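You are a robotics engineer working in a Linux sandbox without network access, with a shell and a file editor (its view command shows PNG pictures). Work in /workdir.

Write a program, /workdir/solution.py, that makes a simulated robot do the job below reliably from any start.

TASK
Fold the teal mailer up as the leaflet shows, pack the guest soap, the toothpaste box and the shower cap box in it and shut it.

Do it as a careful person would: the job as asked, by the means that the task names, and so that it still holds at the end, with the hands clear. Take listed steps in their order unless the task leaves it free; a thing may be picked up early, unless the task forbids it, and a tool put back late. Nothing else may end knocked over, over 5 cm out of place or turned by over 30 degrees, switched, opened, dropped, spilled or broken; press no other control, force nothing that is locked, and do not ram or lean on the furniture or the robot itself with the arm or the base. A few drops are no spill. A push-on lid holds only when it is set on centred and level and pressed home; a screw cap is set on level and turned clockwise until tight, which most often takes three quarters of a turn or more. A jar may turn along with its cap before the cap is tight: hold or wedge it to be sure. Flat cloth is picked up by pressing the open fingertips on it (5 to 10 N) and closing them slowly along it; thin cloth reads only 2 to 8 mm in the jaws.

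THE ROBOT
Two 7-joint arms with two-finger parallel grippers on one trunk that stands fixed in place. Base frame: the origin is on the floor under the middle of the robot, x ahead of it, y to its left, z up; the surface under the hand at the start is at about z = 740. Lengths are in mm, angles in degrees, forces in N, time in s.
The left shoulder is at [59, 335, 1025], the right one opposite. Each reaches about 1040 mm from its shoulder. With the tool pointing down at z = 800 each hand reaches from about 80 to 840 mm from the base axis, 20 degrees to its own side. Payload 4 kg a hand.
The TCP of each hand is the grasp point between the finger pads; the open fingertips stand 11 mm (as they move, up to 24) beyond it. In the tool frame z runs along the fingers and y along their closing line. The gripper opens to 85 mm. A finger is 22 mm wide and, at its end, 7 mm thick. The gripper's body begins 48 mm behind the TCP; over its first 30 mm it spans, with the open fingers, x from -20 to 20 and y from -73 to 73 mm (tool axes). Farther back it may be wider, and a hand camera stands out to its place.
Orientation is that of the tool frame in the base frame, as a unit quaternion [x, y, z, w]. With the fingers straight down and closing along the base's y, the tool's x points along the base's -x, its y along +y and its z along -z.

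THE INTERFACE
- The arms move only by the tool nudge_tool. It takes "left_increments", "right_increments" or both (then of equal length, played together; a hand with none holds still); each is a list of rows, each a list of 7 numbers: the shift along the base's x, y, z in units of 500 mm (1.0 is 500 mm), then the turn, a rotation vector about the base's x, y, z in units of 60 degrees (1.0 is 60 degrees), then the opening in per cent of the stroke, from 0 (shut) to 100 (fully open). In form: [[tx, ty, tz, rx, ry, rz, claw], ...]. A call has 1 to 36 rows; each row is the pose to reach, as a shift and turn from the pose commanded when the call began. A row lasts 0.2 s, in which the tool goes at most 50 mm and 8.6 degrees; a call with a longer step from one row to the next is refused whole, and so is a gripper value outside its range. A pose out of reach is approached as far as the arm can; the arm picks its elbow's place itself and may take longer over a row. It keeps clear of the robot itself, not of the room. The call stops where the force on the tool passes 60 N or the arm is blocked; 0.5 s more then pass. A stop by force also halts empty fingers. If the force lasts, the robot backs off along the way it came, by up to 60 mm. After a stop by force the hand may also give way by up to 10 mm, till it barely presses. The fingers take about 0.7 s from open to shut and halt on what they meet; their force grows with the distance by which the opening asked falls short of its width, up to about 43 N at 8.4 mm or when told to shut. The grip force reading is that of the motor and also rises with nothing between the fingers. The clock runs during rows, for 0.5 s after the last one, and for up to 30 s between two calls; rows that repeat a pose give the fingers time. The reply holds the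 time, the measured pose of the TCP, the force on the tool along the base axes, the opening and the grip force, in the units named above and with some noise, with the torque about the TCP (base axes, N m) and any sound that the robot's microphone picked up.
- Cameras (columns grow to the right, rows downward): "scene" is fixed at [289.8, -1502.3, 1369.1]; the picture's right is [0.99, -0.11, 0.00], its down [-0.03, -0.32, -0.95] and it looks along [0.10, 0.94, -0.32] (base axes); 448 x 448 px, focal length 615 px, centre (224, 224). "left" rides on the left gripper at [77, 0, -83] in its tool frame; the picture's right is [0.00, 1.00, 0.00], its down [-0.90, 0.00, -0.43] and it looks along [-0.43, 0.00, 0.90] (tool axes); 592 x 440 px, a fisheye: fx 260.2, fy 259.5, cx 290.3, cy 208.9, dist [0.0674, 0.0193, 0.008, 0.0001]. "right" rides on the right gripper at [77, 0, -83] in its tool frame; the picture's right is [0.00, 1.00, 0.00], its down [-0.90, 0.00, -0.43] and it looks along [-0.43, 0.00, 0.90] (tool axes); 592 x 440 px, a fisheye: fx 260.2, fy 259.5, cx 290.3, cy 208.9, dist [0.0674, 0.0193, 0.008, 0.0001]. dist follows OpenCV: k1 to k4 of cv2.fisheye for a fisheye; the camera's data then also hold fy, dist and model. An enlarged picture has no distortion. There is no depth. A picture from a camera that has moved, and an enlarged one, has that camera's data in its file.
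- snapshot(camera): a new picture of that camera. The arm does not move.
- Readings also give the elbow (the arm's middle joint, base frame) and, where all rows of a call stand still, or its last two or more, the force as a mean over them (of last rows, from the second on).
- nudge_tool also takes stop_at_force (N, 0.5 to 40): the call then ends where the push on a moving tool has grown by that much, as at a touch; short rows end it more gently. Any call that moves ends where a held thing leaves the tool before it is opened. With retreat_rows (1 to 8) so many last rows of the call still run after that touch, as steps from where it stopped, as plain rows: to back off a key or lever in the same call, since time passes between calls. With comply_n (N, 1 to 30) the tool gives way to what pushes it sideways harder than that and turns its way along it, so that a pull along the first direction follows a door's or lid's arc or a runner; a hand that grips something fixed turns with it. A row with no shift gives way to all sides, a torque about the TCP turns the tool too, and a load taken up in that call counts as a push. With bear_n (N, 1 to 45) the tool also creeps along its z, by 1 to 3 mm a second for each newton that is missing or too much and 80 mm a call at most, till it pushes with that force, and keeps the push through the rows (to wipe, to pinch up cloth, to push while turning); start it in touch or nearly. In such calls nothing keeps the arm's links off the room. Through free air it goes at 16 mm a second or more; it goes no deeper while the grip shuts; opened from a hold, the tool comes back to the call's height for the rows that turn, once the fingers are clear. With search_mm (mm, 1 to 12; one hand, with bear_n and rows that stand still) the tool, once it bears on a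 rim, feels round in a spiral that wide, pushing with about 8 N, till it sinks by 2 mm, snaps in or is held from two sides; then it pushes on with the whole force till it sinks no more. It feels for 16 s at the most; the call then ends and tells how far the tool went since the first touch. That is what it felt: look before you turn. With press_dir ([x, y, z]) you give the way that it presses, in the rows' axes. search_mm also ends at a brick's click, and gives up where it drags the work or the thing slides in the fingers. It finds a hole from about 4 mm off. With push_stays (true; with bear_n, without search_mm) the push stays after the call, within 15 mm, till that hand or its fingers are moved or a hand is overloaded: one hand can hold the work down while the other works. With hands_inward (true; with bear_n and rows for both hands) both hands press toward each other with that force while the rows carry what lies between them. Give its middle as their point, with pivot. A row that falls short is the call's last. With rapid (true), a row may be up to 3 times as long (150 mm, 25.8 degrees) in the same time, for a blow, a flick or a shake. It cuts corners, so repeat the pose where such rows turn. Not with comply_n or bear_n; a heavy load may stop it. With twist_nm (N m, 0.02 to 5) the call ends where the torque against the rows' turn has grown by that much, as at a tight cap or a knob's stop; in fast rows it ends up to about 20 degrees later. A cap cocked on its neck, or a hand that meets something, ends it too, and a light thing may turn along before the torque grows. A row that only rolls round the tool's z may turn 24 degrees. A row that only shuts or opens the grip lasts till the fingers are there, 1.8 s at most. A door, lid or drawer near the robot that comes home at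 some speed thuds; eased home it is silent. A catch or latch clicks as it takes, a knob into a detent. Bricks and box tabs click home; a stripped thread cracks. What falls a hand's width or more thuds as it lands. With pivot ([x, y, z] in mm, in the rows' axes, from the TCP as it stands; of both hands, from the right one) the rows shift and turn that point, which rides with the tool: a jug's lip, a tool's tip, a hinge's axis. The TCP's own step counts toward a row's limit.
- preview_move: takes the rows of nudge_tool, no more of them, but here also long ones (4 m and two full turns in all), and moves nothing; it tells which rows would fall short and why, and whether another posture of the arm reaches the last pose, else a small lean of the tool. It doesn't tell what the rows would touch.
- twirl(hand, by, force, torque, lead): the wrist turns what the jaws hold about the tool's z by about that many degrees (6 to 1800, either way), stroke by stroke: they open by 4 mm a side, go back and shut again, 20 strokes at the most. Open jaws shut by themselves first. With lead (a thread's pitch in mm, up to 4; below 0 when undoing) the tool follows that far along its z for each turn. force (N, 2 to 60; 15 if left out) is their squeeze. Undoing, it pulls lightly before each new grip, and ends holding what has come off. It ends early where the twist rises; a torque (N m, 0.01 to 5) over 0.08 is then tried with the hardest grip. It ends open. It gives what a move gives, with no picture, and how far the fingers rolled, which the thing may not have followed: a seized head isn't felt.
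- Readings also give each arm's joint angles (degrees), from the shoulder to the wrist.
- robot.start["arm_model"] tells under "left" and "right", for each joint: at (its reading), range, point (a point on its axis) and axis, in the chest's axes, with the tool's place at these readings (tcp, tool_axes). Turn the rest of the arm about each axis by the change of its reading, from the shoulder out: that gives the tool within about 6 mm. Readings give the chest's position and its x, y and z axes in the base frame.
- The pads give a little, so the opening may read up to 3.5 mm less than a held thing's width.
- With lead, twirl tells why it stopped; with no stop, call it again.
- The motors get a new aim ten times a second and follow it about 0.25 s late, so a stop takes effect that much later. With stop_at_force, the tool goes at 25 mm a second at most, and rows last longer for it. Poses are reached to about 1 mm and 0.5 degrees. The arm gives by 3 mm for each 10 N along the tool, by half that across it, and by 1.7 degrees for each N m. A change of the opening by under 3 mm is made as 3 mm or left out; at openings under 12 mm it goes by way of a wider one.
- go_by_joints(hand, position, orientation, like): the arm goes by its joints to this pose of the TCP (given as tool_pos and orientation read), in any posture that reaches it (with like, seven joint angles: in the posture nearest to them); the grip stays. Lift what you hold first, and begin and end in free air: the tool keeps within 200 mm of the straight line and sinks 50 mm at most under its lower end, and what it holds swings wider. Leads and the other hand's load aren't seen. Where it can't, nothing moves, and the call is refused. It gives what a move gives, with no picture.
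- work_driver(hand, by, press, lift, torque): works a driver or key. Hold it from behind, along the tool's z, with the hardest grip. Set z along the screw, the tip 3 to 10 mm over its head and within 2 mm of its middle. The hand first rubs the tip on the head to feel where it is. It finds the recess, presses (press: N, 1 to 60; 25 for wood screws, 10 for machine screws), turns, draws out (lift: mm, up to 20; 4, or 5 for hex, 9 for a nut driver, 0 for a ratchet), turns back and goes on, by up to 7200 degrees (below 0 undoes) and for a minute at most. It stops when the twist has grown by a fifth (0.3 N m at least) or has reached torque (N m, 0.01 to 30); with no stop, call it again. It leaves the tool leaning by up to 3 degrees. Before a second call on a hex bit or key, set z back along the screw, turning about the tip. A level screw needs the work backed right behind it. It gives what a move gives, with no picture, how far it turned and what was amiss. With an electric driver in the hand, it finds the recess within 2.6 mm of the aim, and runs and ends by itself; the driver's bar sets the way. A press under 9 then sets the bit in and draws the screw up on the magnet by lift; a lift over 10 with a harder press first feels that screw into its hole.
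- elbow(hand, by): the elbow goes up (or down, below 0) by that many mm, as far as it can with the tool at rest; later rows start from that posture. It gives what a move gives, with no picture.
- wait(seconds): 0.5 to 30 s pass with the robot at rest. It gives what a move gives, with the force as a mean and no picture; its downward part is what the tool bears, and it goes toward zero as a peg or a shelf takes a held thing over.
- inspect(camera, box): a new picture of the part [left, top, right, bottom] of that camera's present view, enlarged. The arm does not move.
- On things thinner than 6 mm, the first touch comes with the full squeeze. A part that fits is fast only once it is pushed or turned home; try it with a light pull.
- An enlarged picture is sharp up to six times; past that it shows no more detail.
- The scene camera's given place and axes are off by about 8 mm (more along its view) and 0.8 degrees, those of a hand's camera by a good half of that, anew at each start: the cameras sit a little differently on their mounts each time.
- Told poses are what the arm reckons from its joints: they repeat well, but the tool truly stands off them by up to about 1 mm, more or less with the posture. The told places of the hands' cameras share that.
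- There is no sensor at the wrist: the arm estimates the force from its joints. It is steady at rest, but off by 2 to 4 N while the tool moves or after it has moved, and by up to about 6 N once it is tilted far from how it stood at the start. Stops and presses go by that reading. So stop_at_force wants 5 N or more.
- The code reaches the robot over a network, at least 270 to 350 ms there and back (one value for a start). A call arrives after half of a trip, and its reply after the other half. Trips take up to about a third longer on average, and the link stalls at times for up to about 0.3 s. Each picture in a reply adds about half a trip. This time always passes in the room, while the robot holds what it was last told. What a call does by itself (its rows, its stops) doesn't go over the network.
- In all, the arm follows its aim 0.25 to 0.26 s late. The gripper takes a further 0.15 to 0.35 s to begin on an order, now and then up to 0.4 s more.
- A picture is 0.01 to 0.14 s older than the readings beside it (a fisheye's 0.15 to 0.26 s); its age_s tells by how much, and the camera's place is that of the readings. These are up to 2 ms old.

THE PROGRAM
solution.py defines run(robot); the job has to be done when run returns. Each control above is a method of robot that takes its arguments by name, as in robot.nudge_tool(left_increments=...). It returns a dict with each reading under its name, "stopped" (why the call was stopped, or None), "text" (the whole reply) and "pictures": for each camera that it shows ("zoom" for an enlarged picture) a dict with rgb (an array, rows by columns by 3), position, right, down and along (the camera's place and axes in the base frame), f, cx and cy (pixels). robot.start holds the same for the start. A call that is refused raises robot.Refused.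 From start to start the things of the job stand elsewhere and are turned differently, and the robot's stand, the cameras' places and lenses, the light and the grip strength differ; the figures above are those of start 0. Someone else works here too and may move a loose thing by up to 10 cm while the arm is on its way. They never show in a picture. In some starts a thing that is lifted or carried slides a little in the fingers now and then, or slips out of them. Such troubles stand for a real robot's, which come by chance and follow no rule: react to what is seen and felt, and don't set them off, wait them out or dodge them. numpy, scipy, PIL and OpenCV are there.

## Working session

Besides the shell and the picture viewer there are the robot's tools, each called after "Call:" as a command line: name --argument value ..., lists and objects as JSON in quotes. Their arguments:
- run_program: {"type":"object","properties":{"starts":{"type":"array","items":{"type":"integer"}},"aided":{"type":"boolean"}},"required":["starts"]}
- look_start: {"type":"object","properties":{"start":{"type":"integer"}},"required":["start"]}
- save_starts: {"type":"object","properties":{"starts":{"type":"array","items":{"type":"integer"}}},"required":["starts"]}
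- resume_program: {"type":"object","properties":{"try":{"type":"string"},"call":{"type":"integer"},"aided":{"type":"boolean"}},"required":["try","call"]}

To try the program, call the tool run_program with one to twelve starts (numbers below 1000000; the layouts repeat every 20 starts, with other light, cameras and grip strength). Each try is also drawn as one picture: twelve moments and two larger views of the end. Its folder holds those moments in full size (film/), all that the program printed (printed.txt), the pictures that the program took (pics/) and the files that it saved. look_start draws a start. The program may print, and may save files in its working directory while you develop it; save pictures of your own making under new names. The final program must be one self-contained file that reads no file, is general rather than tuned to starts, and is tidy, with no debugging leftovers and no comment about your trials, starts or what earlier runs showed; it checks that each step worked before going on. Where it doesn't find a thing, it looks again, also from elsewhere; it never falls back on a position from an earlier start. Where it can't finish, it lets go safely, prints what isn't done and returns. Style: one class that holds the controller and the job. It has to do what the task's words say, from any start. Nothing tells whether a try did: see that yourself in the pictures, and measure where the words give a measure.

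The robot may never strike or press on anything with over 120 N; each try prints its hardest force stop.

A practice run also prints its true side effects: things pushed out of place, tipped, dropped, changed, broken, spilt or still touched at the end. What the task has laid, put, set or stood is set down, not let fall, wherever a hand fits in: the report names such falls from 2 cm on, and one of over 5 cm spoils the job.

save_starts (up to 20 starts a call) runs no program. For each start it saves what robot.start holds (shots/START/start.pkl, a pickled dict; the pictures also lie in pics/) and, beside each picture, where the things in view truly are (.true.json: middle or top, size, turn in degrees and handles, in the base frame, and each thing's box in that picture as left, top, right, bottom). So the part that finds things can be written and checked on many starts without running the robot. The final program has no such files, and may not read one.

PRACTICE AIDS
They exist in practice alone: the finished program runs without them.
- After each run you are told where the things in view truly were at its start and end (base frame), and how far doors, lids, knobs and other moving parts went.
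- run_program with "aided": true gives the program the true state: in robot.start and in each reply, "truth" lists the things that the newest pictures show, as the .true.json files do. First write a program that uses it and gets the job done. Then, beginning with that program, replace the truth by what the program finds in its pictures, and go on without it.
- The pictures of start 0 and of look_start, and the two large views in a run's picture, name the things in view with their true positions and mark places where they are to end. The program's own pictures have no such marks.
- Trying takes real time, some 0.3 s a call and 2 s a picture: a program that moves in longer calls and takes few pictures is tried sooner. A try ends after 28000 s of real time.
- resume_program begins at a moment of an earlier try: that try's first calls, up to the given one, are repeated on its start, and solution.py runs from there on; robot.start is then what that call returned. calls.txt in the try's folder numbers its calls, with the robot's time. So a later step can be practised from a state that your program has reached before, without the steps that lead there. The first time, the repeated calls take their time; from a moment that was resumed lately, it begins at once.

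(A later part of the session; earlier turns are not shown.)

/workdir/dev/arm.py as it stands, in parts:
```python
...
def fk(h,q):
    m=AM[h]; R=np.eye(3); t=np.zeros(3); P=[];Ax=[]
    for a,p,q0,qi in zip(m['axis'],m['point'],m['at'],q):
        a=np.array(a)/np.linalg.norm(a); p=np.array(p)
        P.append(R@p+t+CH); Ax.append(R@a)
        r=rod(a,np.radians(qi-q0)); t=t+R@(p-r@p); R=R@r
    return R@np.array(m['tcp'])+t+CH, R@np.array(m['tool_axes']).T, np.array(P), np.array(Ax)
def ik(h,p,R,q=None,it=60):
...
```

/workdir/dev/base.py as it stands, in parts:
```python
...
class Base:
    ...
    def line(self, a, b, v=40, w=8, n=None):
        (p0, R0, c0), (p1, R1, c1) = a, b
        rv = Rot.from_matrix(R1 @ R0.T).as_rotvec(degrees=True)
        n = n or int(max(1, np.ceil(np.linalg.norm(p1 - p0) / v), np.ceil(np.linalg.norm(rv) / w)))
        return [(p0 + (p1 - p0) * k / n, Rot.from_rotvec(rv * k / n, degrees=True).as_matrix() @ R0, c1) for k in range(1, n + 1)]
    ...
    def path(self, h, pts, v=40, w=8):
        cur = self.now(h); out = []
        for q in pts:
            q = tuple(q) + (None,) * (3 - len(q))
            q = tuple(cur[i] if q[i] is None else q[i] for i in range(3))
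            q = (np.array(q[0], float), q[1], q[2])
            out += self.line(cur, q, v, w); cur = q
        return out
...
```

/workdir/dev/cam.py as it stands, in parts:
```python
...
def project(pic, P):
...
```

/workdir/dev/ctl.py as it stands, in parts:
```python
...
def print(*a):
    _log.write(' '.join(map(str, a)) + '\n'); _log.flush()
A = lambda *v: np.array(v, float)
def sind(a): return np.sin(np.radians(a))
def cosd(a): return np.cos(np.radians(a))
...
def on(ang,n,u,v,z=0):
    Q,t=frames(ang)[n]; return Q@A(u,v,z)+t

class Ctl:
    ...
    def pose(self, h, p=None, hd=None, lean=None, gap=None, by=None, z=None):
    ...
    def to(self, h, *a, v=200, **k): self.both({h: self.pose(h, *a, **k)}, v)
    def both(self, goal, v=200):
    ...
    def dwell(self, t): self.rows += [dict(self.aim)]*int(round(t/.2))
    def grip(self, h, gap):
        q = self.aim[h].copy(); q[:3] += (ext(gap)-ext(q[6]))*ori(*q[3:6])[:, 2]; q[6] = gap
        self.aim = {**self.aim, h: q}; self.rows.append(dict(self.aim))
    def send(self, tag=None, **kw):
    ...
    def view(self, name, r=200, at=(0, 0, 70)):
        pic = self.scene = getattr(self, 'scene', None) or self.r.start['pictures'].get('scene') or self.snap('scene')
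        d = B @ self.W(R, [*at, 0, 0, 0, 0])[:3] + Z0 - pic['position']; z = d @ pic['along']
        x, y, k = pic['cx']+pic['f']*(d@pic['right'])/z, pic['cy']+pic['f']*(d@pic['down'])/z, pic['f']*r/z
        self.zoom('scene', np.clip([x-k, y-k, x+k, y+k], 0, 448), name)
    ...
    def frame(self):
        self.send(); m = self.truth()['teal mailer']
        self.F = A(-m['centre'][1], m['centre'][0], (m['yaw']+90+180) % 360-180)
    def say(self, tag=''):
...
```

```bash
cd /workdir; cat dev/geo.py; cat dev/arm.py; cat dev/dry.py; cat dev/cam.py
```

```text
import numpy as np, cv2
from scipy.spatial.transform import Rotation as Rot
from scipy.spatial import cKDTree, ConvexHull
A=lambda *v: np.array(v,float)
def sind(a): return np.sin(np.radians(a))
def cosd(a): return np.cos(np.radians(a))
def rot(*v): return Rot.from_rotvec(np.ravel(v),degrees=True).as_matrix()
def sym(p): return p+[(-u,v) for u,v in p[::-1]]
PAN={'base':(None,(0,0),sym([(98.3,-54.5),(98.3,54.5)])),
 'front':('base',(0,-54.5),sym([(95,-54.5),(95,-117)])),
 'back':('base',(0,54.5),sym([(95,54.5),(95,117.6)])),
 'lid':('back',(0,117.6),sym([(87,117.6),(87,223.4)])),
 'flap':('lid',(0,223.4),sym([(83,223.4),(83,261),(77,277),(61,283)]))}
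for s,n in((1,'R'),(-1,'L')):
    for k,par,h,p in[('fe','front',95,[(95,-57),(145,-57),(145,-99),(120,-113),(95,-115.5)]),('be','back',95,[(95,57),(145,57),(145,99),(120,113),(95,115.5)]),
      ('out','base',98.3,[(98.3,-56),(161.3,-56),(161.3,56),(98.3,56)]),('top','out'+n,161.3,[(161.3,-53),(168,-53),(168,53),(161.3,53)]),
      ('in','top'+n,168,[(168,-52),(229.5,-49),(229.5,49),(168,52)]),
      ('wing','lid',87,[(87,120.5),(100,123),(112,129),(125,140),(135,153),(142,165),(142,199),(87,218.5)])]:
        PAN[k+n]=(par,(s*h,0),[(s*u,v) for u,v in p])
def frames(ang):
    F={}
    for n,(par,h,p) in PAN.items():
        if par is None: F[n]=(np.eye(3),A(0,0,1.4)); continue
        h=A(*h,0); d=h/np.linalg.norm(h); r=rot(np.cross(d,[0,0,1])*ang.get(n,ang.get(n[:-1],0)))
        R,t=F[par]; F[n]=(R@r,t+R@(h-r@h))
    return F
def on(ang,n,u,v,z=0):
    R,t=frames(ang)[n]; return R@A(u,v,z)+t
def ext(w): return np.sqrt(57.5**2-(w/2-5.7)**2)-33
def ori(cam,lu,lv): return rot(-lv,lu,0)@rot(0,0,cam+90)@np.diag([1.,-1,-1])
def parts(w):
    """convex parts in tool axes, origin at tip centre, h up = -z"""
    g=w/2; e=ext(w)-24.2; out=[]
    def prism(yh,x): return np.array([(s*x,y,-h) for y,h in yh for s in(1,-1)])
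    k=w/85; ey=55+7*np.sin(k*np.pi/2); eh=88+10*k
    for s in(1,-1):
        pad=np.array([(a*x,y,-h) for x,h in[(6.5,0),(9.7,1.3),(11,4.5),(11,37.5)] for a in(1,-1) for y in(g,g+5.6)])
        fol=prism([(g+5,6.5),(g+11,6.5),(g+13,12),(g+30,47),(g+30,55),(g+2,50)],7.5)
        cou=prism([(g+22,45),(g+31,48),(ey+7,eh-3),(ey+3,eh+7),(ey-7,eh)],7.5)
        spr=np.r_[prism([(g+1,40),(g+14,40)],14),prism([(g*.7+3,62),(g*.7+17,62),(7,108+e),(20,108+e)],19.5)]
        for n,p in(('pad',pad),('fol',fol),('cou',cou),('spr',spr)): out.append((n+'+-'[s<0],p*[1,s,1]))
    def box(x0,x1,y,h0,h1): return np.array([(x,b*y,-(h+e)) for x in(x0,x1) for b in(1,-1) for h in(h0,h1)])
    def cyl(r,h0,h1): return np.array([(r*cosd(a),r*sind(a),-(h+e)) for a in range(0,360,30) for h in(h0,h1)])
    out+=[('palm',prism([(-20,75+e),(20,75+e),(42,112+e),(-42,112+e)],15)),('body',cyl(37.5,125,170)),('wrist',cyl(45,170,340)),
      ('rear',box(-56,-31,18,108,147)),('cam',box(63,99,16,110,143)),('kin',box(37,82,45,160,200))]
    return out
_c={}
def cloud(w):
    w=round(w)
    if w not in _c:
        P=[];N=[]
        for n,p in parts(w):
            st=1.5 if n[:3] in('pad','fol') else 4 if n!='wrist' else 8
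            q=[]
            for a,b,c in p[ConvexHull(p).simplices]:
                m=int(max(np.linalg.norm(b-a),np.linalg.norm(c-a),np.linalg.norm(c-b))/st)+1
                i,j=np.mgrid[:m+1,:m+1]; k=i+j<=m
                q.append(a+np.outer(i[k]/m,b-a)+np.outer(j[k]/m,c-a))
            q=np.concatenate(q); q=q[np.unique((q/st*1.3).round(),axis=0,return_index=True)[1]]
            P.append(q); N+=[n]*len(q)
        _c[w]=np.concatenate(P),np.array(N)
    return _c[w]
def place(q):
    P,N=cloud(q[6]); return P@ori(*q[3:6]).T+np.array(q[:3]),N
def pdist(P,poly):
    poly=np.array(poly,float); a=poly; b=np.roll(poly,-1,0); e=b-a
    d=P[:,None,:2]-a; t=np.clip((d*e).sum(-1)/(e*e).sum(-1),0,1)
    r=np.linalg.norm(d-t[...,None]*e,axis=-1).min(1)
    cr=e[:,0]*d[...,1]-e[:,1]*d[...,0]; r[(cr>=0).all(1)|(cr<=0).all(1)]=0
    z=abs(P[:,2])-1.4
    return np.where(r>0,np.hypot(r,np.maximum(z,0)),z)
def check(q,ang,other=None,lim=8):
    P,N=place(q); out=[]
    for n,(R,t) in frames(ang).items():
        L=(P-t)@R; d=pdist(L,PAN[n][2]); i=d.argmin()
        if d[i]<lim: out.append('%s:%s %.1f@(%.0f,%.0f)%s'%(n,N[i],d[i],L[i,0],L[i,1],'x%d'%(d<0).sum() if d[i]<0 else ''))
    i=P[:,2].argmin()
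    if P[i,2]<lim: out.append('table:%s %.1f'%(N[i],P[i,2]))
    if other is not None:
        Q,M=place(other); d,j=cKDTree(Q).query(P); i=d.argmin()
        if d[i]<60: out.append('other:%s-%s %.0f'%(N[i],M[j[i]],d[i]))
    return '  '.join(out)
def draw(qs,ang,az=-60,el=25,s=1.0,size=(440,400),c=(0,0,90)):
    r=A(-sind(az),cosd(az),0); f=A(cosd(az)*cosd(el),sind(az)*cosd(el),sind(el)); up=np.cross(f,r)
    img=np.full((size[1],size[0],3),235,np.uint8); Z=np.full(size[::-1],-1e9)
    yy,xx=np.mgrid[:size[1],:size[0]]
    def face(P,col,edge):
        P=P-c; p=np.c_[size[0]/2+s*P@r,size[1]/2-s*P@up]; z=P@f
        n=np.cross(P[1]-P[0],P[2]-P[0]); n/=np.linalg.norm(n)+1e-9
        m=np.zeros(size[::-1],np.uint8); cv2.fillPoly(m,[p.round().astype(np.int32)],1)
        if edge: cv2.polylines(m,[p.round().astype(np.int32)],True,2)
        k=np.linalg.lstsq(np.c_[p,np.ones(len(p))],z,rcond=None)[0]
        y,x=np.nonzero(m); d=np.clip(k[0]*x+k[1]*y+k[2],z.min(),z.max()); v=d>Z[y,x]; y,x=y[v],x[v]
        Z[y,x]=d[v]; img[y,x]=np.where(m[y,x,None]==2,0,np.array(col)*(.55+.45*abs(n@A(.3,-.5,.81))))
    for n,(R,t) in frames(ang).items(): face(np.c_[PAN[n][2],np.zeros(len(PAN[n][2]))]@R.T+t,(190,200,40),1)
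    for q in qs:
        for n,p in parts(q[6]):
            P=p@ori(*q[3:6]).T+np.array(q[:3])
            for t in ConvexHull(p).simplices: face(P[t],(60,60,230) if n[:3]=='pad' else (150,150,150),0)
    return img
def sheet(imgs,n=3,name='/workdir/pics/a.png'):
    imgs=list(imgs); imgs+=[imgs[0]*0]*(-len(imgs)%n)
    cv2.imwrite(name,np.vstack([np.hstack(imgs[i:i+n]) for i in range(0,len(imgs),n)]))
def touch(ang,n,u,v,hd,lean,gap=0,sign=-1):
    """offset along the panel's outer normal at which the gripper first touches it"""
    R,t=frames(ang)[n]; P,N=place((*on(ang,n,u,v,0),hd,*lean,gap)); Lc=(P-t)@R
    m=pdist(Lc*[1,1,0],PAN[n][2])<0; i=np.where(m)[0][(-sign*Lc[m,2]).argmax()]
    off=-sign*Lc[i,2]+1.4
    return off,(*on(ang,n,u,v,sign*off),hd,*lean,gap)
def f0(v): return '('+','.join('%.0f'%x for x in v)+')'
import numpy as np, pickle
from scipy.spatial.transform import Rotation as Rot
from scipy.optimize import least_squares
S=pickle.load(open('/workdir/shots/0/start.pkl','rb')); AM=S['arm_model']; CH=np.array(S['chest position'])
def rod(a,t):
    K=np.array([[0,-a[2],a[1]],[a[2],0,-a[0]],[-a[1],a[0],0]]); return np.eye(3)+np.sin(t)*K+(1-np.cos(t))*K@K
def fk(h,q):
    m=AM[h]; R=np.eye(3); t=np.zeros(3); P=[];Ax=[]
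    for a,p,q0,qi in zip(m['axis'],m['point'],m['at'],q):
        a=np.array(a)/np.linalg.norm(a); p=np.array(p)
        P.append(R@p+t+CH); Ax.append(R@a)
        r=rod(a,np.radians(qi-q0)); t=t+R@(p-r@p); R=R@r
    return R@np.array(m['tcp'])+t+CH, R@np.array(m['tool_axes']).T, np.array(P), np.array(Ax)
def ik(h,p,R,q=None,it=60):
    m=AM[h]; lo,hi=np.array(m['range']).T; q=np.array(m['at'] if q is None else q,float)
    for k in range(it):
        p1,R1,P,Ax=fk(h,q)
        e=np.r_[(p-p1)/300,Rot.from_matrix(R@R1.T).as_rotvec()]
        J=np.r_[np.cross(Ax,p1-P).T/300,Ax.T]
        Ji=J.T@np.linalg.inv(J@J.T+1e-3*np.eye(6))
        g=np.zeros(7); g[:3]=np.cross(Ax[:3],P[3]-P[:3])[:,2]/400*.3
        x=(q-(lo+hi)/2)/((hi-lo)/2); g-=x**9*.4
        dq=Ji@e+(np.eye(7)-Ji@J)@g*(k<it-10)
        dq*=min(1,.3/max(1e-9,abs(dq).max())); q=np.clip(q+np.degrees(dq),lo,hi)
    p1,R1,P,Ax=fk(h,q)
    return q,np.linalg.norm(p-p1),np.degrees(Rot.from_matrix(R@R1.T).magnitude()),P
"""dry run: python3 dev/dry.py [v0] -> reach warnings for solution.py with a perfect robot"""
import sys, os; sys.path.insert(0,'/workdir/dev'); os.chdir('/tmp')
from arm import *
import runpy
class Dry:
    class Refused(Exception): pass
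    def __init__(s):
        s.st=dict(S); s.q={h:np.array(AM[h]['at']) for h in AM}; s.n=0
        s.st['truth']=[dict(name='teal mailer',centre=[float(sys.argv[1]) if len(sys.argv)>1 else 480,0,741],yaw=-90,tilt=0)]; s.start=s.st
    def nudge_tool(s,**k):
        s.n+=1; st=dict(s.st,stopped=None,text='')
        for h in AM:
            if h+'_increments' not in k: continue
            p0=np.array(st[h+'_tool_pos']); R0=Rot.from_quat(st[h+'_orientation']); bad=[]
            for i,r in enumerate(k[h+'_increments']):
                p=p0+np.array(r[:3])*500; Q=Rot.from_rotvec(np.array(r[3:6])*60,degrees=True)*R0
                q,e,er,P=ik(h,p,Q.as_matrix(),s.q[h],16); s.q[h]=q
                if e>1.5 or er>1 or q[3]>143 or q[3]<20 or abs(q[6])>170 or abs(q[5])>112: bad.append((i,p.round(),q.round(),round(e)))
            if bad: print('call',s.n,h,len(bad),'bad rows',*bad[len(bad)//2])
            st[h+'_tool_pos']=p; st[h+'_orientation']=Q.as_quat(); st[h+'_width']=r[6]*.85; st[h+'_joint angles']=q; st[h+'_elbow']=P[3]; n=i+1
        st['time']+=n*.2+.9; s.st=st; return st
    def wait(s,seconds): s.st['time']+=seconds; return s.st
    def snapshot(s,camera): return s.st
    def inspect(s,camera,box): return dict(s.st,pictures={'zoom':S['pictures'][camera]})
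d=Dry(); runpy.run_path('/workdir/solution.py')['run'](d); print('dry ok: calls',d.n,'time',round(d.st['time']))
import numpy as np, cv2, pickle
def project(pic, P):
    d = np.asarray(P, float) - np.array(pic['position'])
    x, y, z = d @ np.array(pic['right']), d @ np.array(pic['down']), d @ np.array(pic['along'])
    if pic.get('model') == 'fisheye':
        r = np.hypot(x, y) + 1e-9; t = np.arctan2(r, z); k = pic['dist']
        s = t * (1 + k[0]*t**2 + k[1]*t**4 + k[2]*t**6 + k[3]*t**8) / r
    else:
        s = 1 / np.maximum(z, 1e-6)
    return np.stack([pic['cx'] + pic['f'] * x * s, pic['cy'] + pic.get('fy', pic['f']) * y * s], -1)
```

```bash
cd /workdir; dev/lg; ls shots/16 shots/16/pics
```

```text
12:47
 t=174 L(49,50,202) F(-0,-2,-1) w3 R(87,-4,28) F(-0,0,-1) w30 M(7,481,3,-2) t2 | bw=87 fw=83 l=2 rbe=90 rfe=90 riw=105 row=90 rwt=74 tf=2
['stopped', 'text', 'time', 'left_tool_pos', 'left_orientation', 'left_wrist_force', 'left_torque', 'left_width', 'left_grip_force', 'left_joint angles', 'left_elbow', 'right_tool_pos', 'right_orientation', 'right_wrist_force', 'right_torque', 'right_width', 'right_grip_force', 'right_joint angles', 'right_elbow', 'chest position', 'chest axes', '2.43 times; it has an f, cx and cy of its own', 'truth', 'pictures', 'arm_model']
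down t=175 L(49,50,198) F(-1,-2,2) w3 R(87,-4,28) F(-0,0,-0) w30 M(7,481,1,-2) t0 | bw=89 fw=83 l=3 rbe=90 rfe=90 riw=105 row=90 rwt=74 tf=2
  TEXT heard: click, click
press t=177 L(49,50,198) F(-1,-2,1) w3 R(94,-9,68) F(-1,0,8) w0 M(7,481,0,-2) t0 | bw=89 fw=83 l=3 rbe=90 rfe=90 riw=99 row=90 rwt=80 tf=2
press t=178 L(49,50,198) F(-1,-2,1) w3 R(93,-9,68) F(-0,-1,15) w0 M(7,481,0,-2) t0 | bw=89 fw=88 l=3 rbe=90 rfe=90 riw=98 row=90 rwt=81 tf=2
press t=179 L(48,50,198) F(-1,-2,0) w3 R(93,-9,67) F(1,-2,22) w0 M(7,481,0,-2) t0 | bw=89 fw=88 l=3 rbe=90 rfe=90 riw=93 row=90 rwt=88 tf=2
up t=180 L(49,51,198) F(-1,-1,0) w3 R(96,-10,85) F(-1,1,0) w0 M(7,481,1,-2) t0 | bw=89 fw=88 l=2 rbe=90 rfe=90 riw=92 row=90 rwt=87 tf=2
front t=183 L(49,50,198) F(-1,-2,1) w3 R(71,-70,50) F(-1,1,0) w0 M(7,481,1,-2) t0 | bw=89 fw=88 l=2 rbe=90 rfe=90 riw=92 row=90 rwt=87 tf=2
front t=184 L(49,51,198) F(-0,-1,2) w3 R(70,-66,50) F(-2,0,0) w0 M(7,482,1,-2) t0 | bw=90 fw=89 l=2 rbe=90 rfe=90 riw=92 row=90 rwt=87 tf=2
front t=185 L(49,51,198) F(-1,-1,-0) w3 R(70,-61,50) F(-1,-1,1) w0 M(7,486,1,-2) t0 | bw=90 fw=89 l=3 rbe=90 rfe=90 riw=92 row=90 rwt=87
front t=186 L(49,51,198) F(-1,-1,-1) w3 R(70,-58,50) F(-0,-1,0) w0 M(7,489,1,-2) t0 | bw=91 fw=90 l=4 rbe=90 rfe=90 riw=92 row=90 rwt=87
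off t=187 L(49,51,198) F(-1,-1,-1) w3 R(70,-90,50) F(0,1,-1) w0 M(7,488,1,-2) t0 | bw=91 fw=90 l=3 rbe=90 rfe=90 riw=92 row=90 rwt=87
let go t=190 L(54,50,210) F(-1,-1,-1) w85 R(70,-90,50) F(-0,1,-1) w0 M(7,487,0,-2) t0 | bw=91 fw=90 rbe=90 rfe=90 riw=92 row=90 rwt=87
away t=192 L(75,50,270) F(-1,-2,-2) w85 R(70,-90,50) F(0,1,-1) w0 M(7,487,0,-2) t0 | bw=91 fw=90 rbe=90 rfe=90 riw=92 row=90 rwt=87
wait t=197 L(74,50,269) F(-1,-3,-2) w85 R(70,-90,50) F(0,1,-1) w0 M(7,487,0,-2) t0 | bw=91 fw=90 rbe=90 rfe=90 riw=92 row=90 rwt=87
96 201.8 s inspect
shots/16:
pics
start.pkl

shots/16/pics:
000_left.json
000_left.png
000_left.true.json
000_right.json
000_right.png
000_right.true.json
000_scene.json
000_scene.png
000_scene.true.json
```

View /workdir/start0/pics/000_scene.png

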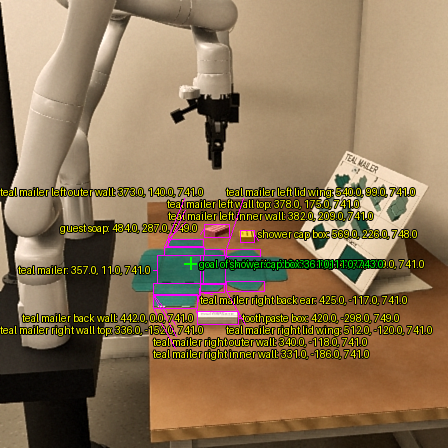

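```bash
cd /workdir; cat > dev/s6.py <<'EOF'
def fing(p, lean, gap, side):
    return A(*p) - side*gap/2*A(cosd(lean), 0, -sind(lean))
def ears(b, h):
    b.to(h, (190, 95, 60), hd=180, lean=(48, 8), gap=0); b.to(h, z=22); b.to(h, (133, 92, 22)); b.send('behind')
    for p, lean in [((130, 74, 24), (48, 8)), ((131, 54, 26), (48, 0)), ((120, 34, 28), (45, -10)), ((102, 25, 30), (35, -16)), ((86, 24, 30), (22, -18)), ((73, 30, 30), (12, -18)), ((65, 40, 30), (5, -18))]:
        b.to(h, p, lean=lean, v=100); b.send('be')
    b.dwell(3); b.send()
    b.to(h, (80, 20, 32), v=100); b.to(h, (110, -5, 40), v=100); b.to(h, (130, -20, 90), lean=(5, 0)); b.send('be rel')
    b.to(h, (130, -85, 90)); b.to(h, (127, -78, 32))
    for p in [(131, -53), (127, -36), (114, -23), (95, -17), (78, -22), (68, -32)]:
        b.to(h, (*p, 32), v=100)
    b.send('fe')
    b.dwell(3); b.send()
    b.to(h, (76, -20, 40), v=100); b.to(h, (85, -15, 90), v=100); b.send('fe rel')
def side(b, h):
    b.both({h: b.pose(h, fing((245, -25, 40), 52, 60, 1), hd=180, lean=(52, 0), gap=60)})
    b.both({h: b.pose(h, fing((245, -25, 7), 52, 60, 1)), -h: b.pose(-h, by=(0, 0, 28))}); b.send('lifted')
    b.to(h, fing((216, -25, 7), 52, 60, 1), v=100); b.send('under'); b.view('v_1under')
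    b.to(-h, by=(0, 0, -29), v=100); b.send('lowered')
    for a in range(10, 91, 10):
        ln = np.interp(a, [10, 90], [52, 15])
        b.to(h, fing(on({'out': a}, 'inR', 214, -25, -np.interp(a, [0, 45], [8, 2])), ln, 60, 1), lean=(ln, 0))
    b.dwell(1); b.send('up')
    for a in (80, 70, 60, 50, 40, 35):
        ln = np.interp(a, [40, 90], [45, 15])
        b.to(h, fing(on({'out': a}, 'inR', 214, -25, -2), ln, 60, 1), lean=(ln, 0))
    b.send('rel')
    b.to(h, fing(on({'out': 35}, 'inR', 255, -25, -2), 45, 60, 1)); b.to(h, on({'out': 28}, 'inR', 255, 0), gap=0, lean=(45, -10)); b.dwell(.4)
    b.to(h, on({'out': 28}, 'inR', 212, 0))
    for a in (45, 60, 75): b.to(h, on({'out': a}, 'inR', 212, 0, -10), lean=(np.interp(a, [45, 90], [40, 30]), -10))
    b.send('75')
    for p, ln, g in [((110, 0, 114), 30, 10), ((92, 0, 114), 28, 56), ((77, 0, 110), 28, 56), ((57, 0, 93), 25, 56), ((51, 0, 69), 25, 56)]:
        b.to(h, fing(p, ln, g, -1), lean=(ln, -10), gap=g, v=100)
    b.send('roll')
    for z, ln, g in [(38, 12, 48), (32, 4, 36), (28, 0, 28), (28, 0, 22), (28, 0, 17), (28, 0, 13), (28, 0, 6)]:
        b.to(h, fing((100.5, 0, z), ln, max(g, 10), 1), lean=(ln, -10), gap=g, v=50); b.dwell(.4); b.send('down')
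    b.to(h, fing((100.5, 0, 28), 0, 30, 1), gap=30); b.dwell(.4); b.send('open')
    b.to(h, z=85); b.to(h, (95, -10, 85), gap=0); b.dwell(.4); b.to(h, z=72)
    for z in (64, 60, 56): b.to(h, z=z, v=30); b.send('press')
    b.to(h, z=85); b.send('up')
def run(robot):
    b = Ctl(robot); b.frame(); b.say()
    b.both({L: b.pose(L, (180, -20, 200), hd=90, lean=(30, 0), gap=0), R: b.pose(R, (95, -10, 100), hd=180, lean=(0, -10), gap=40)})
    b.to(R, z=44); b.grip(R, 0); b.dwell(.6); b.to(R, by=(0, 0, -1)); b.send('hold'); b.frame()
    ears(b, L); b.frame()
    side(b, L)
    b.grip(R, 40); b.dwell(.4); b.to(R, z=100); b.send('end'); b.view('v_2end')
EOF
cat dev/ctl.py dev/s6.py > solution.py; python3 dev/dry.py 487
```

```text
dry ok: calls 32 time 67
```

Call:
resume_program --try "025_start16" --call 96 --aided true

```text
start 16: the program ran to its end; ended at 277 s after 38 calls; force stops 0; side effects: none; picture: runs/026_start16/film.png
truly, at the start (base frame, mm): teal mailer middle [564.0, -80.0, 741.0], turned -85.0 degrees; guest soap middle [512.0, 222.0, 749.0], turned 129.0 degrees; teal mailer inside top [568.0, -79.0, 743.0], turned -85.0 degrees; toothpaste box middle [547.0, -421.0, 749.0], turned 103.0 degrees; shower cap box middle [728.0, 238.0, 748.0], turned 96.0 degrees; teal mailer right front ear middle [489.0, -205.0, 741.0], turned to -0.0 degrees (shut 90.0, open 0.0); teal mailer right outer wall middle [574.0, -209.0, 741.0], turned to -0.0 degrees (shut 90.0, open 0.0); teal mailer right wall top middle [577.0, -244.0, 741.0], turned to 0.0 degrees (shut 90.0, open 0.0); teal mailer front wall middle [478.0, -86.0, 741.0], turned to 0.0 degrees (shut 90.0, open 0.0); teal mailer right inner wall middle [580.0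, -278.0, 741.0], turned to 0.0 degrees (shut 90.0, open 0.0); teal mailer right back ear middle [658.0, -191.0, 741.0], turned to 0.0 degrees (shut 90.0, open 0.0); teal mailer left inner wall middle [548.0, 119.0, 741.0], turned to 0.0 degrees (shut 90.0, open 0.0); teal mailer back wall middle [650.0, -73.0, 741.0], turned to -0.0 degrees (shut 90.0, open 0.0); teal mailer left wall top middle [551.0, 85.0, 741.0], turned to 0.0 degrees (shut 90.0, open 0.0); teal mailer left outer wall middle [554.0, 50.0, 741.0], turned to -0.0 degrees (shut 90.0, open 0.0); teal mailer left front ear middle [470.0, 32.0, 741.0], turned to -0.0 degrees (shut 90.0, open 0.0)
truly, at the end (base frame, mm): teal mailer middle [488.0, -7.0, 741.0], turned -92.0 degrees; guest soap middle [529.0, 251.0, 749.0], turned 159.0 degrees; teal mailer inside top [492.0, -7.0, 743.0], turned -92.0 degrees; toothpaste box middle [547.0, -421.0, 749.0], turned 103.0 degrees; shower cap box middle [728.0, 238.0, 748.0], turned 96.0 degrees; teal mailer left wall top middle [491.0, 88.0, 805.0], turned to 89.0 degrees (shut 90.0, open 0.0); teal mailer right wall top middle [484.0, -102.0, 805.0], turned to 86.0 degrees (shut 90.0, open 0.0); teal mailer left lid wing middle [548.0, 101.0, 858.0], turned to -0.1 degrees (shut 90.0, open 0.0); teal mailer right lid wing middle [540.0, -120.0, 858.0], turned to 0.0 degrees (shut 90.0, open 0.0); teal mailer left inner wall middle [491.0, 84.0, 774.0], turned to 90.3 degrees (shut 90.0, open 0.0); teal mailer left outer wall middle [491.0, 91.0, 773.0], turned to 89.6 degrees (shut 90.0, open 0.0); teal mailer left front ear middle [461.0, 89.0, 772.0], turned to 89.5 degrees (shut 90.0, open 0.0); teal mailer right inner wall middle [484.0, -99.0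, 774.0], turned to 93.3 degrees (shut 90.0, open 0.0); teal mailer left back ear middle [522.0, 87.0, 772.0], turned to 89.5 degrees (shut 90.0, open 0.0); teal mailer right outer wall middle [484.0, -106.0, 773.0], turned to 89.6 degrees (shut 90.0, open 0.0); teal mailer right front ear middle [454.0, -101.0, 772.0], turned to 89.5 degrees (shut 90.0, open 0.0)
truly, parts that move: teal mailer right front ear turns from 90 (shut) to 0 (open) degrees: -0 at the start, -0 to 90 on the way, 89.5 at the end; teal mailer right outer wall turns from 90 (shut) to 0 (open) degrees: -0 at the start, -0 to 90.4 on the way, 89.6 at the end; teal mailer right wall top turns from 90 (shut) to 0 (open) degrees: 0 at the start, 0 to 87.5 on the way, 86 at the end; teal mailer front wall turns from 90 (shut) to 0 (open) degrees: 0 at the start, 0 to 90.2 on the way, 90.2 at the end; teal mailer right inner wall turns from 90 (shut) to 0 (open) degrees: 0 at the start, 0 to 105.4 on the way, 93.3 at the end; teal mailer right back ear turns from 90 (shut) to 0 (open) degrees: 0 at the start, 0 to 90 on the way, 89.5 at the end; teal mailer left inner wall turns from 90 (shut) to 0 (open) degrees: 0 at the start, 0 to 109.5 on the way, 90.3 at the end; teal mailer back wall turns from 90 (shut) to 0 (open) degrees: -0 at the start, -0 to 90.9 on the way, 89.4 at the end
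```

```bash
cd /workdir; dev/lg; dev/mont 'v_*'
```

```text
12:54
 t=202 L(74,44,270) F(-1,-2,-1) w85 R(40,-16,130) F(-0,0,-1) w85 M(7,487,0,-2) t0 | bw=91 fw=90 rbe=90 rfe=90 riw=92 row=90 rwt=87
hold t=211 L(179,-20,200) F(-1,-2,0) w0 R(95,-9,42) F(0,-1,4) w10 M(7,488,1,-2) t0 | bw=91 fw=90 rbe=90 rfe=90 riw=93 row=90 rwt=87
behind t=215 L(133,93,22) F(-0,-1,-1) w0 e1064 q(-33,86,-72,76,30,58,164) R(95,-11,42) F(0,0,2) w10 M(7,488,1,-2) t0 | fw=90 rbe=90 rfe=90 riw=93 row=90 rwt=87
be t=216 L(129,74,24) F(-2,-1,-1) w0 e1070 q(-35,85,-72,81,30,55,162) R(95,-11,42) F(1,-1,4) w10 M(7,488,1,-2) t0 | rbe=90 rfe=90 riw=93 row=90 rwt=87
be t=217 L(131,55,26) F(-2,0,-1) w0 e1090 q(-40,82,-70,94,35,40,160) R(95,-11,42) F(1,-1,5) w10 M(7,486,1,-1) t0 | lbe=13 rbe=90 rfe=90 riw=93 row=90 rwt=87
be t=218 L(120,35,28) F(-1,-1,-2) w0 e1146 q(-40,74,-64,110,46,20,148) R(95,-11,42) F(2,-2,5) w10 M(7,486,1,-1) t0 | lbe=54 rbe=90 rfe=90 riw=93 row=90 rwt=87
be t=220 L(103,25,30) F(1,-2,-2) w0 R(95,-11,42) F(1,1,3) w10 M(8,488,1,-2) t0 | lbe=87 lfe=-9 rbe=90 rfe=90 riw=93 row=90 rwt=87
be t=221 L(86,23,29) F(2,-3,-2) w0 R(95,-10,42) F(1,2,4) w10 M(8,489,1,-2) t0 | lbe=120 lfe=-9 rbe=90 rfe=90 riw=93 row=90 rwt=87
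be t=222 L(72,30,30) F(-0,-4,-2) w0 R(95,-10,42) F(1,2,2) w10 M(8,489,1,-3) t0 | bw=91 lbe=151 lfe=-9 rbe=90 rfe=90 riw=93 row=90 rwt=87
be t=223 L(65,40,29) F(1,-3,-0) w0 R(95,-11,42) F(0,2,3) w10 M(7,489,1,-3) t0 | bw=90 lbe=171 rbe=90 rfe=90 riw=93 row=90 rwt=87
be rel t=230 L(130,-20,90) F(1,-2,-1) w0 R(95,-11,41) F(0,0,3) w10 M(7,488,1,-2) t0 | fw=90 lbe=99 lfe=-9 rbe=90 rfe=90 riw=93 row=90 rwt=87
fe t=233 L(68,-32,32) F(-0,-0,-1) w0 R(95,-11,41) F(1,-0,5) w10 M(8,487,1,-2) t0 | fw=90 lbe=99 lfe=161 rbe=90 rfe=90 riw=93 row=90 rwt=87
fe rel t=238 L(85,-15,90) F(-1,-2,-1) w0 R(95,-11,42) F(-1,1,5) w10 M(7,488,1,-2) t0 | fw=90 lbe=99 lfe=93 rbe=90 rfe=90 riw=93 row=90 rwt=87
  TEXT the left upper arm leant on something, up to 13 N
lifted t=240 L(226,-25,31) F(-1,-2,0) w60 e1084 q(-58,83,-69,105,31,43,172) R(95,-11,70) F(-1,2,-1) w10 M(8,488,28,-2) t0 | bw=89 fw=90 rbe=90 rfe=90 riw=93 row=90 rwt=87
  TEXT the left upper arm leant on something, up to 15 N
under t=242 L(197,-24,31) F(-1,-2,-2) w60 e1065 q(-56,85,-73,107,38,42,163) R(95,-10,69) F(-1,2,-1) w10 M(7,488,27,-2) t1 | fw=90 lfe=92 rbe=90 rfe=90 riw=93 row=90 rwt=87
lowered t=244 L(197,-24,31) F(-1,-2,-2) w60 e1065 q(-56,85,-73,107,38,42,163) R(95,-10,42) F(1,2,2) w10 M(7,488,1,-2) t0 | fw=90 lfe=92 liw=2 low=5 lwt=3 rbe=90 rfe=90 riw=93 row=90 rwt=87
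up t=248 L(71,-25,125) F(1,-1,-1) w60 R(95,-11,41) F(2,-0,3) w10 M(8,488,1,-2) t0 | fw=90 lfe=92 liw=6 lwt=6 rbe=90 rfe=90 riw=93 row=90 rwt=87
rel t=250 L(173,-25,88) F(-2,-2,0) w60 R(95,-11,41) F(1,0,4) w10 M(7,488,1,-2) t0 | fw=90 low=41 rbe=90 rfe=90 riw=93 row=90 rwt=87
  TEXT the left upper arm leant on something, up to 40 N
  TEXT hardest press of base, trunk or arm so far: 39 N
75 t=253 L(136,-0,109) F(-1,-1,-2) w0 R(95,-11,41) F(1,0,3) w10 M(8,488,1,-2) t0 | fw=90 liw=3 low=72 lwt=3 rbe=90 rfe=90 riw=93 row=90 rwt=87
  TEXT hardest press of base, trunk or arm so far: 39 N
roll t=255 L(76,-0,58) F(-1,0,2) w57 R(95,-11,41) F(2,-1,5) w10 M(8,488,0,-2) t0 | lbe=99 lfe=92 liw=12 low=90 lwt=76 rbe=90 rfe=90 riw=93 row=90 rwt=87
  TEXT hardest press of base, trunk or arm so far: 39 N
down t=257 L(76,0,44) F(-1,-3,2) w48 R(95,-11,41) F(-1,0,4) w10 M(7,488,1,-2) t0 | lbe=100 lfe=92 liw=15 low=90 lwt=98 rbe=90 rfe=90 riw=93 row=90 rwt=87
  TEXT hardest press of base, trunk or arm so far: 39 N
down t=258 L(82,0,34) F(-2,-2,2) w36 R(95,-11,41) F(-0,-0,4) w10 M(8,488,1,-2) t0 | lbe=93 lfe=92 liw=40 low=89 lwt=98 rbe=90 rfe=90 riw=93 row=90 rwt=87
  TEXT hardest press of base, trunk or arm so far: 39 N
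down t=260 L(86,-0,28) F(-2,-1,0) w29 R(94,-11,41) F(-2,-0,2) w10 M(7,488,1,-2) t0 | lbe=92 lfe=92 liw=54 low=89 lwt=98 rbe=90 rfe=90 riw=93 row=90 rwt=87
  TEXT hardest press of base, trunk or arm so far: 39 N
down t=261 L(89,-0,28) F(-1,-1,-0) w22 R(95,-11,41) F(-2,0,2) w10 M(7,488,1,-2) t0 | lbe=90 lfe=90 liw=63 low=89 lwt=98 rbe=90 rfe=90 riw=93 row=90 rwt=87
  TEXT hardest press of base, trunk or arm so far: 39 N
down t=263 L(90,-0,28) F(-3,-2,-1) w20 R(94,-11,41) F(-3,1,1) w10 M(6,488,1,-2) t0 | lbe=89 lfe=89 liw=74 low=89 lwt=90 rbe=90 rfe=90 riw=93 row=90 rwt=87
  TEXT hardest press of base, trunk or arm so far: 39 N
down t=265 L(93,0,29) F(-3,-3,4) w16 R(94,-11,41) F(-3,0,3) w10 M(6,488,1,-2) t0 | lbe=89 lfe=89 liw=94 low=89 lwt=76 rbe=90 rfe=90 riw=93 row=90 rwt=87
  TEXT hardest press of base, trunk or arm so far: 39 N
down t=267 L(95,-0,30) F(-3,-1,3) w9 R(95,-11,41) F(-3,1,0) w10 M(7,488,1,-2) t0 | lbe=90 lfe=90 liw=110 low=90 lwt=71 rbe=90 rfe=90 riw=93 row=90 rwt=87
  TEXT hardest press of base, trunk or arm so far: 39 N
open t=269 L(85,-0,28) F(1,-1,-1) w30 R(96,-11,41) F(1,-0,3) w10 M(8,488,1,-2) t0 | lbe=90 lfe=90 liw=102 low=90 lwt=78 rbe=90 rfe=90 riw=93 row=90 rwt=87
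  TEXT heard: click, click
  TEXT hardest press of base, trunk or arm so far: 39 N
press t=271 L(93,-9,68) F(0,-2,7) w0 R(95,-11,41) F(-1,1,-1) w10 M(8,488,1,-2) t0 | lbe=90 lfe=90 liw=98 low=90 lwt=82 rbe=90 rfe=90 riw=93 row=90 rwt=87
  TEXT hardest press of base, trunk or arm so far: 39 N
press t=272 L(93,-9,68) F(1,-4,15) w0 R(95,-11,41) F(-0,2,2) w10 M(8,488,0,-2) t0 | lbe=90 lfe=90 liw=96 low=90 lwt=83 rbe=90 rfe=90 riw=93 row=90 rwt=87
  TEXT hardest press of base, trunk or arm so far: 39 N
press t=273 L(92,-9,67) F(2,-5,21) w0 R(95,-11,41) F(0,2,2) w10 M(8,488,0,-2) t0 | lbe=90 lfe=90 liw=92 low=90 lwt=89 rbe=90 rfe=90 riw=93 row=90 rwt=87
  TEXT hardest press of base, trunk or arm so far: 39 N
up t=274 L(95,-10,85) F(-0,-2,-1) w0 R(95,-11,41) F(-0,1,0) w10 M(7,488,1,-2) t0 | lbe=90 lfe=90 liw=90 low=90 lwt=89 rbe=90 rfe=90 riw=93 row=90 rwt=87
  TEXT hardest press of base, trunk or arm so far: 39 N
end t=277 L(94,-10,85) F(-0,-2,-1) w0 R(96,-11,100) F(-2,0,-0) w40 M(7,488,0,-2) t0 | lbe=90 lfe=90 liw=90 low=90 lwt=89 rfe=90 riw=93 row=90 rwt=86
134 277.2 s inspect
['v_1under.png', 'v_2end.png']
```

View /workdir/runs/026_start16/film.png

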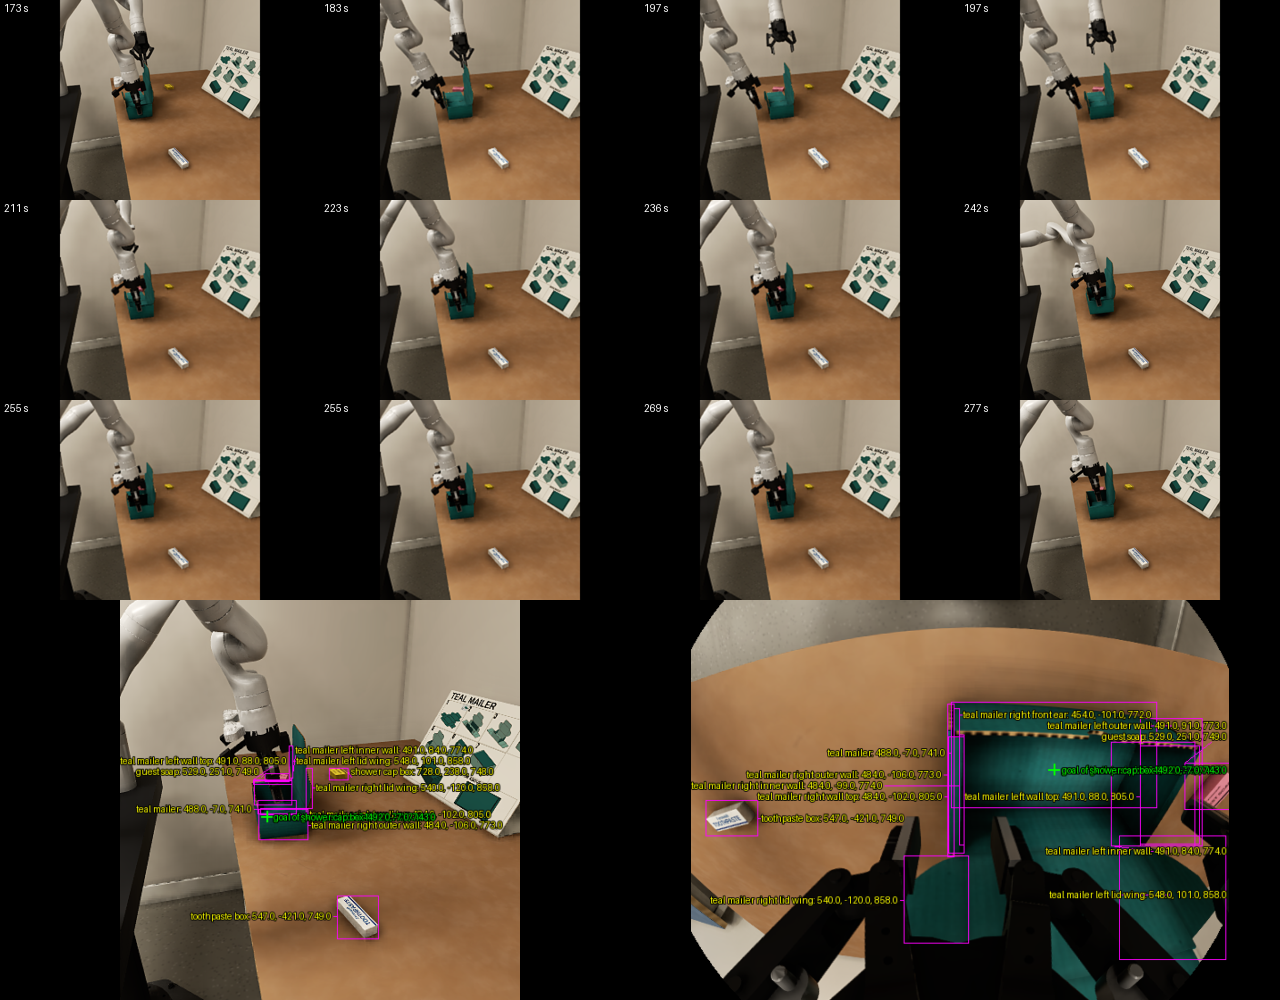

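```bash
cd /workdir; cat runs/026_start16/printed.txt | tail -5; python3 - <<'EOF'
import sys; sys.path.insert(0,'dev')
from arm import *
np.set_printoptions(suppress=True,precision=0)
for q in [(-33,86,-72,76,30,58,164),(-58,83,-69,105,31,43,172),(-56,85,-73,107,38,42,163)]:
    p,R,P,Ax=fk('left',q); print(p,'elbow',P[3],'wrist',P[5])
    q2,e,er,P=ik('left',p,R,q,200); print('  ik',q2,P[3])
print(AM['left']['range']); print(AM['left']['point']); print(np.round(AM['left']['axis'],2).tolist())
EOF
```

```text
[583. 138. 775.] elbow [ 407.  567. 1060.] wrist [634. 366. 978.]
  ik [-33.  86. -72.  76.  30.  58. 164.] [ 407.  566. 1061.]
[470. 235. 780.] elbow [ 273.  689. 1082.] wrist [479. 479. 970.]
  ik [-59.  88. -75. 105.  40.  47. 164.] [ 266.  697. 1047.]
[468. 207. 787.] elbow [ 286.  683. 1068.] wrist [479. 451. 978.]
  ik [-56.  86. -74. 107.  39.  42. 162.] [ 285.  683. 1064.]
[[-175.0, 175.0], [-126.0, 126.0], [-175.0, 175.0], [2.0, 145.0], [-175.0, 175.0], [-117.0, 117.0], [-175.0, 175.0]]
[[60.0, 330.0, -128.4], [59.2, 335.3, 0.0], [133.4, 353.3, 196.1], [206.4, 359.1, 393.5], [393.8, 274.9, 358.2], [490.1, 234.9, 339.7], [490.0, 234.7, 172.3]]
[[0.0, 0.0, -1.0], [-0.15, 0.99, 0.0], [0.36, 0.06, 0.93], [0.34, 0.92, -0.19], [0.91, -0.38, -0.17], [0.38, 0.92, -0.0], [-0.0, 0.0, -1.0]]
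```

```bash
cd /workdir
python3 - <<'EOF'
import sys,pickle; sys.path.insert(0,'dev')
from cam import *
ims=[]
for n in range(20):
    S=pickle.load(open(f'shots/{n}/start.pkl','rb')); p=S['pictures']['scene']; im=np.array(p['rgb'],np.uint8)[...,::-1].copy()
    for y,c in ((600,(0,0,255)),(750,(0,255,0)),(900,(255,0,0))):
        for z in (0,740):
            q=project(p,[[0 if z==0 else 300,y,z],[300 if z==0 else 1000,y,z]]).round().astype(int); cv2.line(im,tuple(q[0]),tuple(q[1]),c,1)
    cv2.putText(im,str(n),(5,140),0,.7,(0,255,255),2); ims.append(im[120:440,40:420])
cv2.imwrite('pics/a.png',np.vstack([np.hstack(ims[i:i+5]) for i in range(0,20,5)]))
EOF
```

```text
(no output)
```

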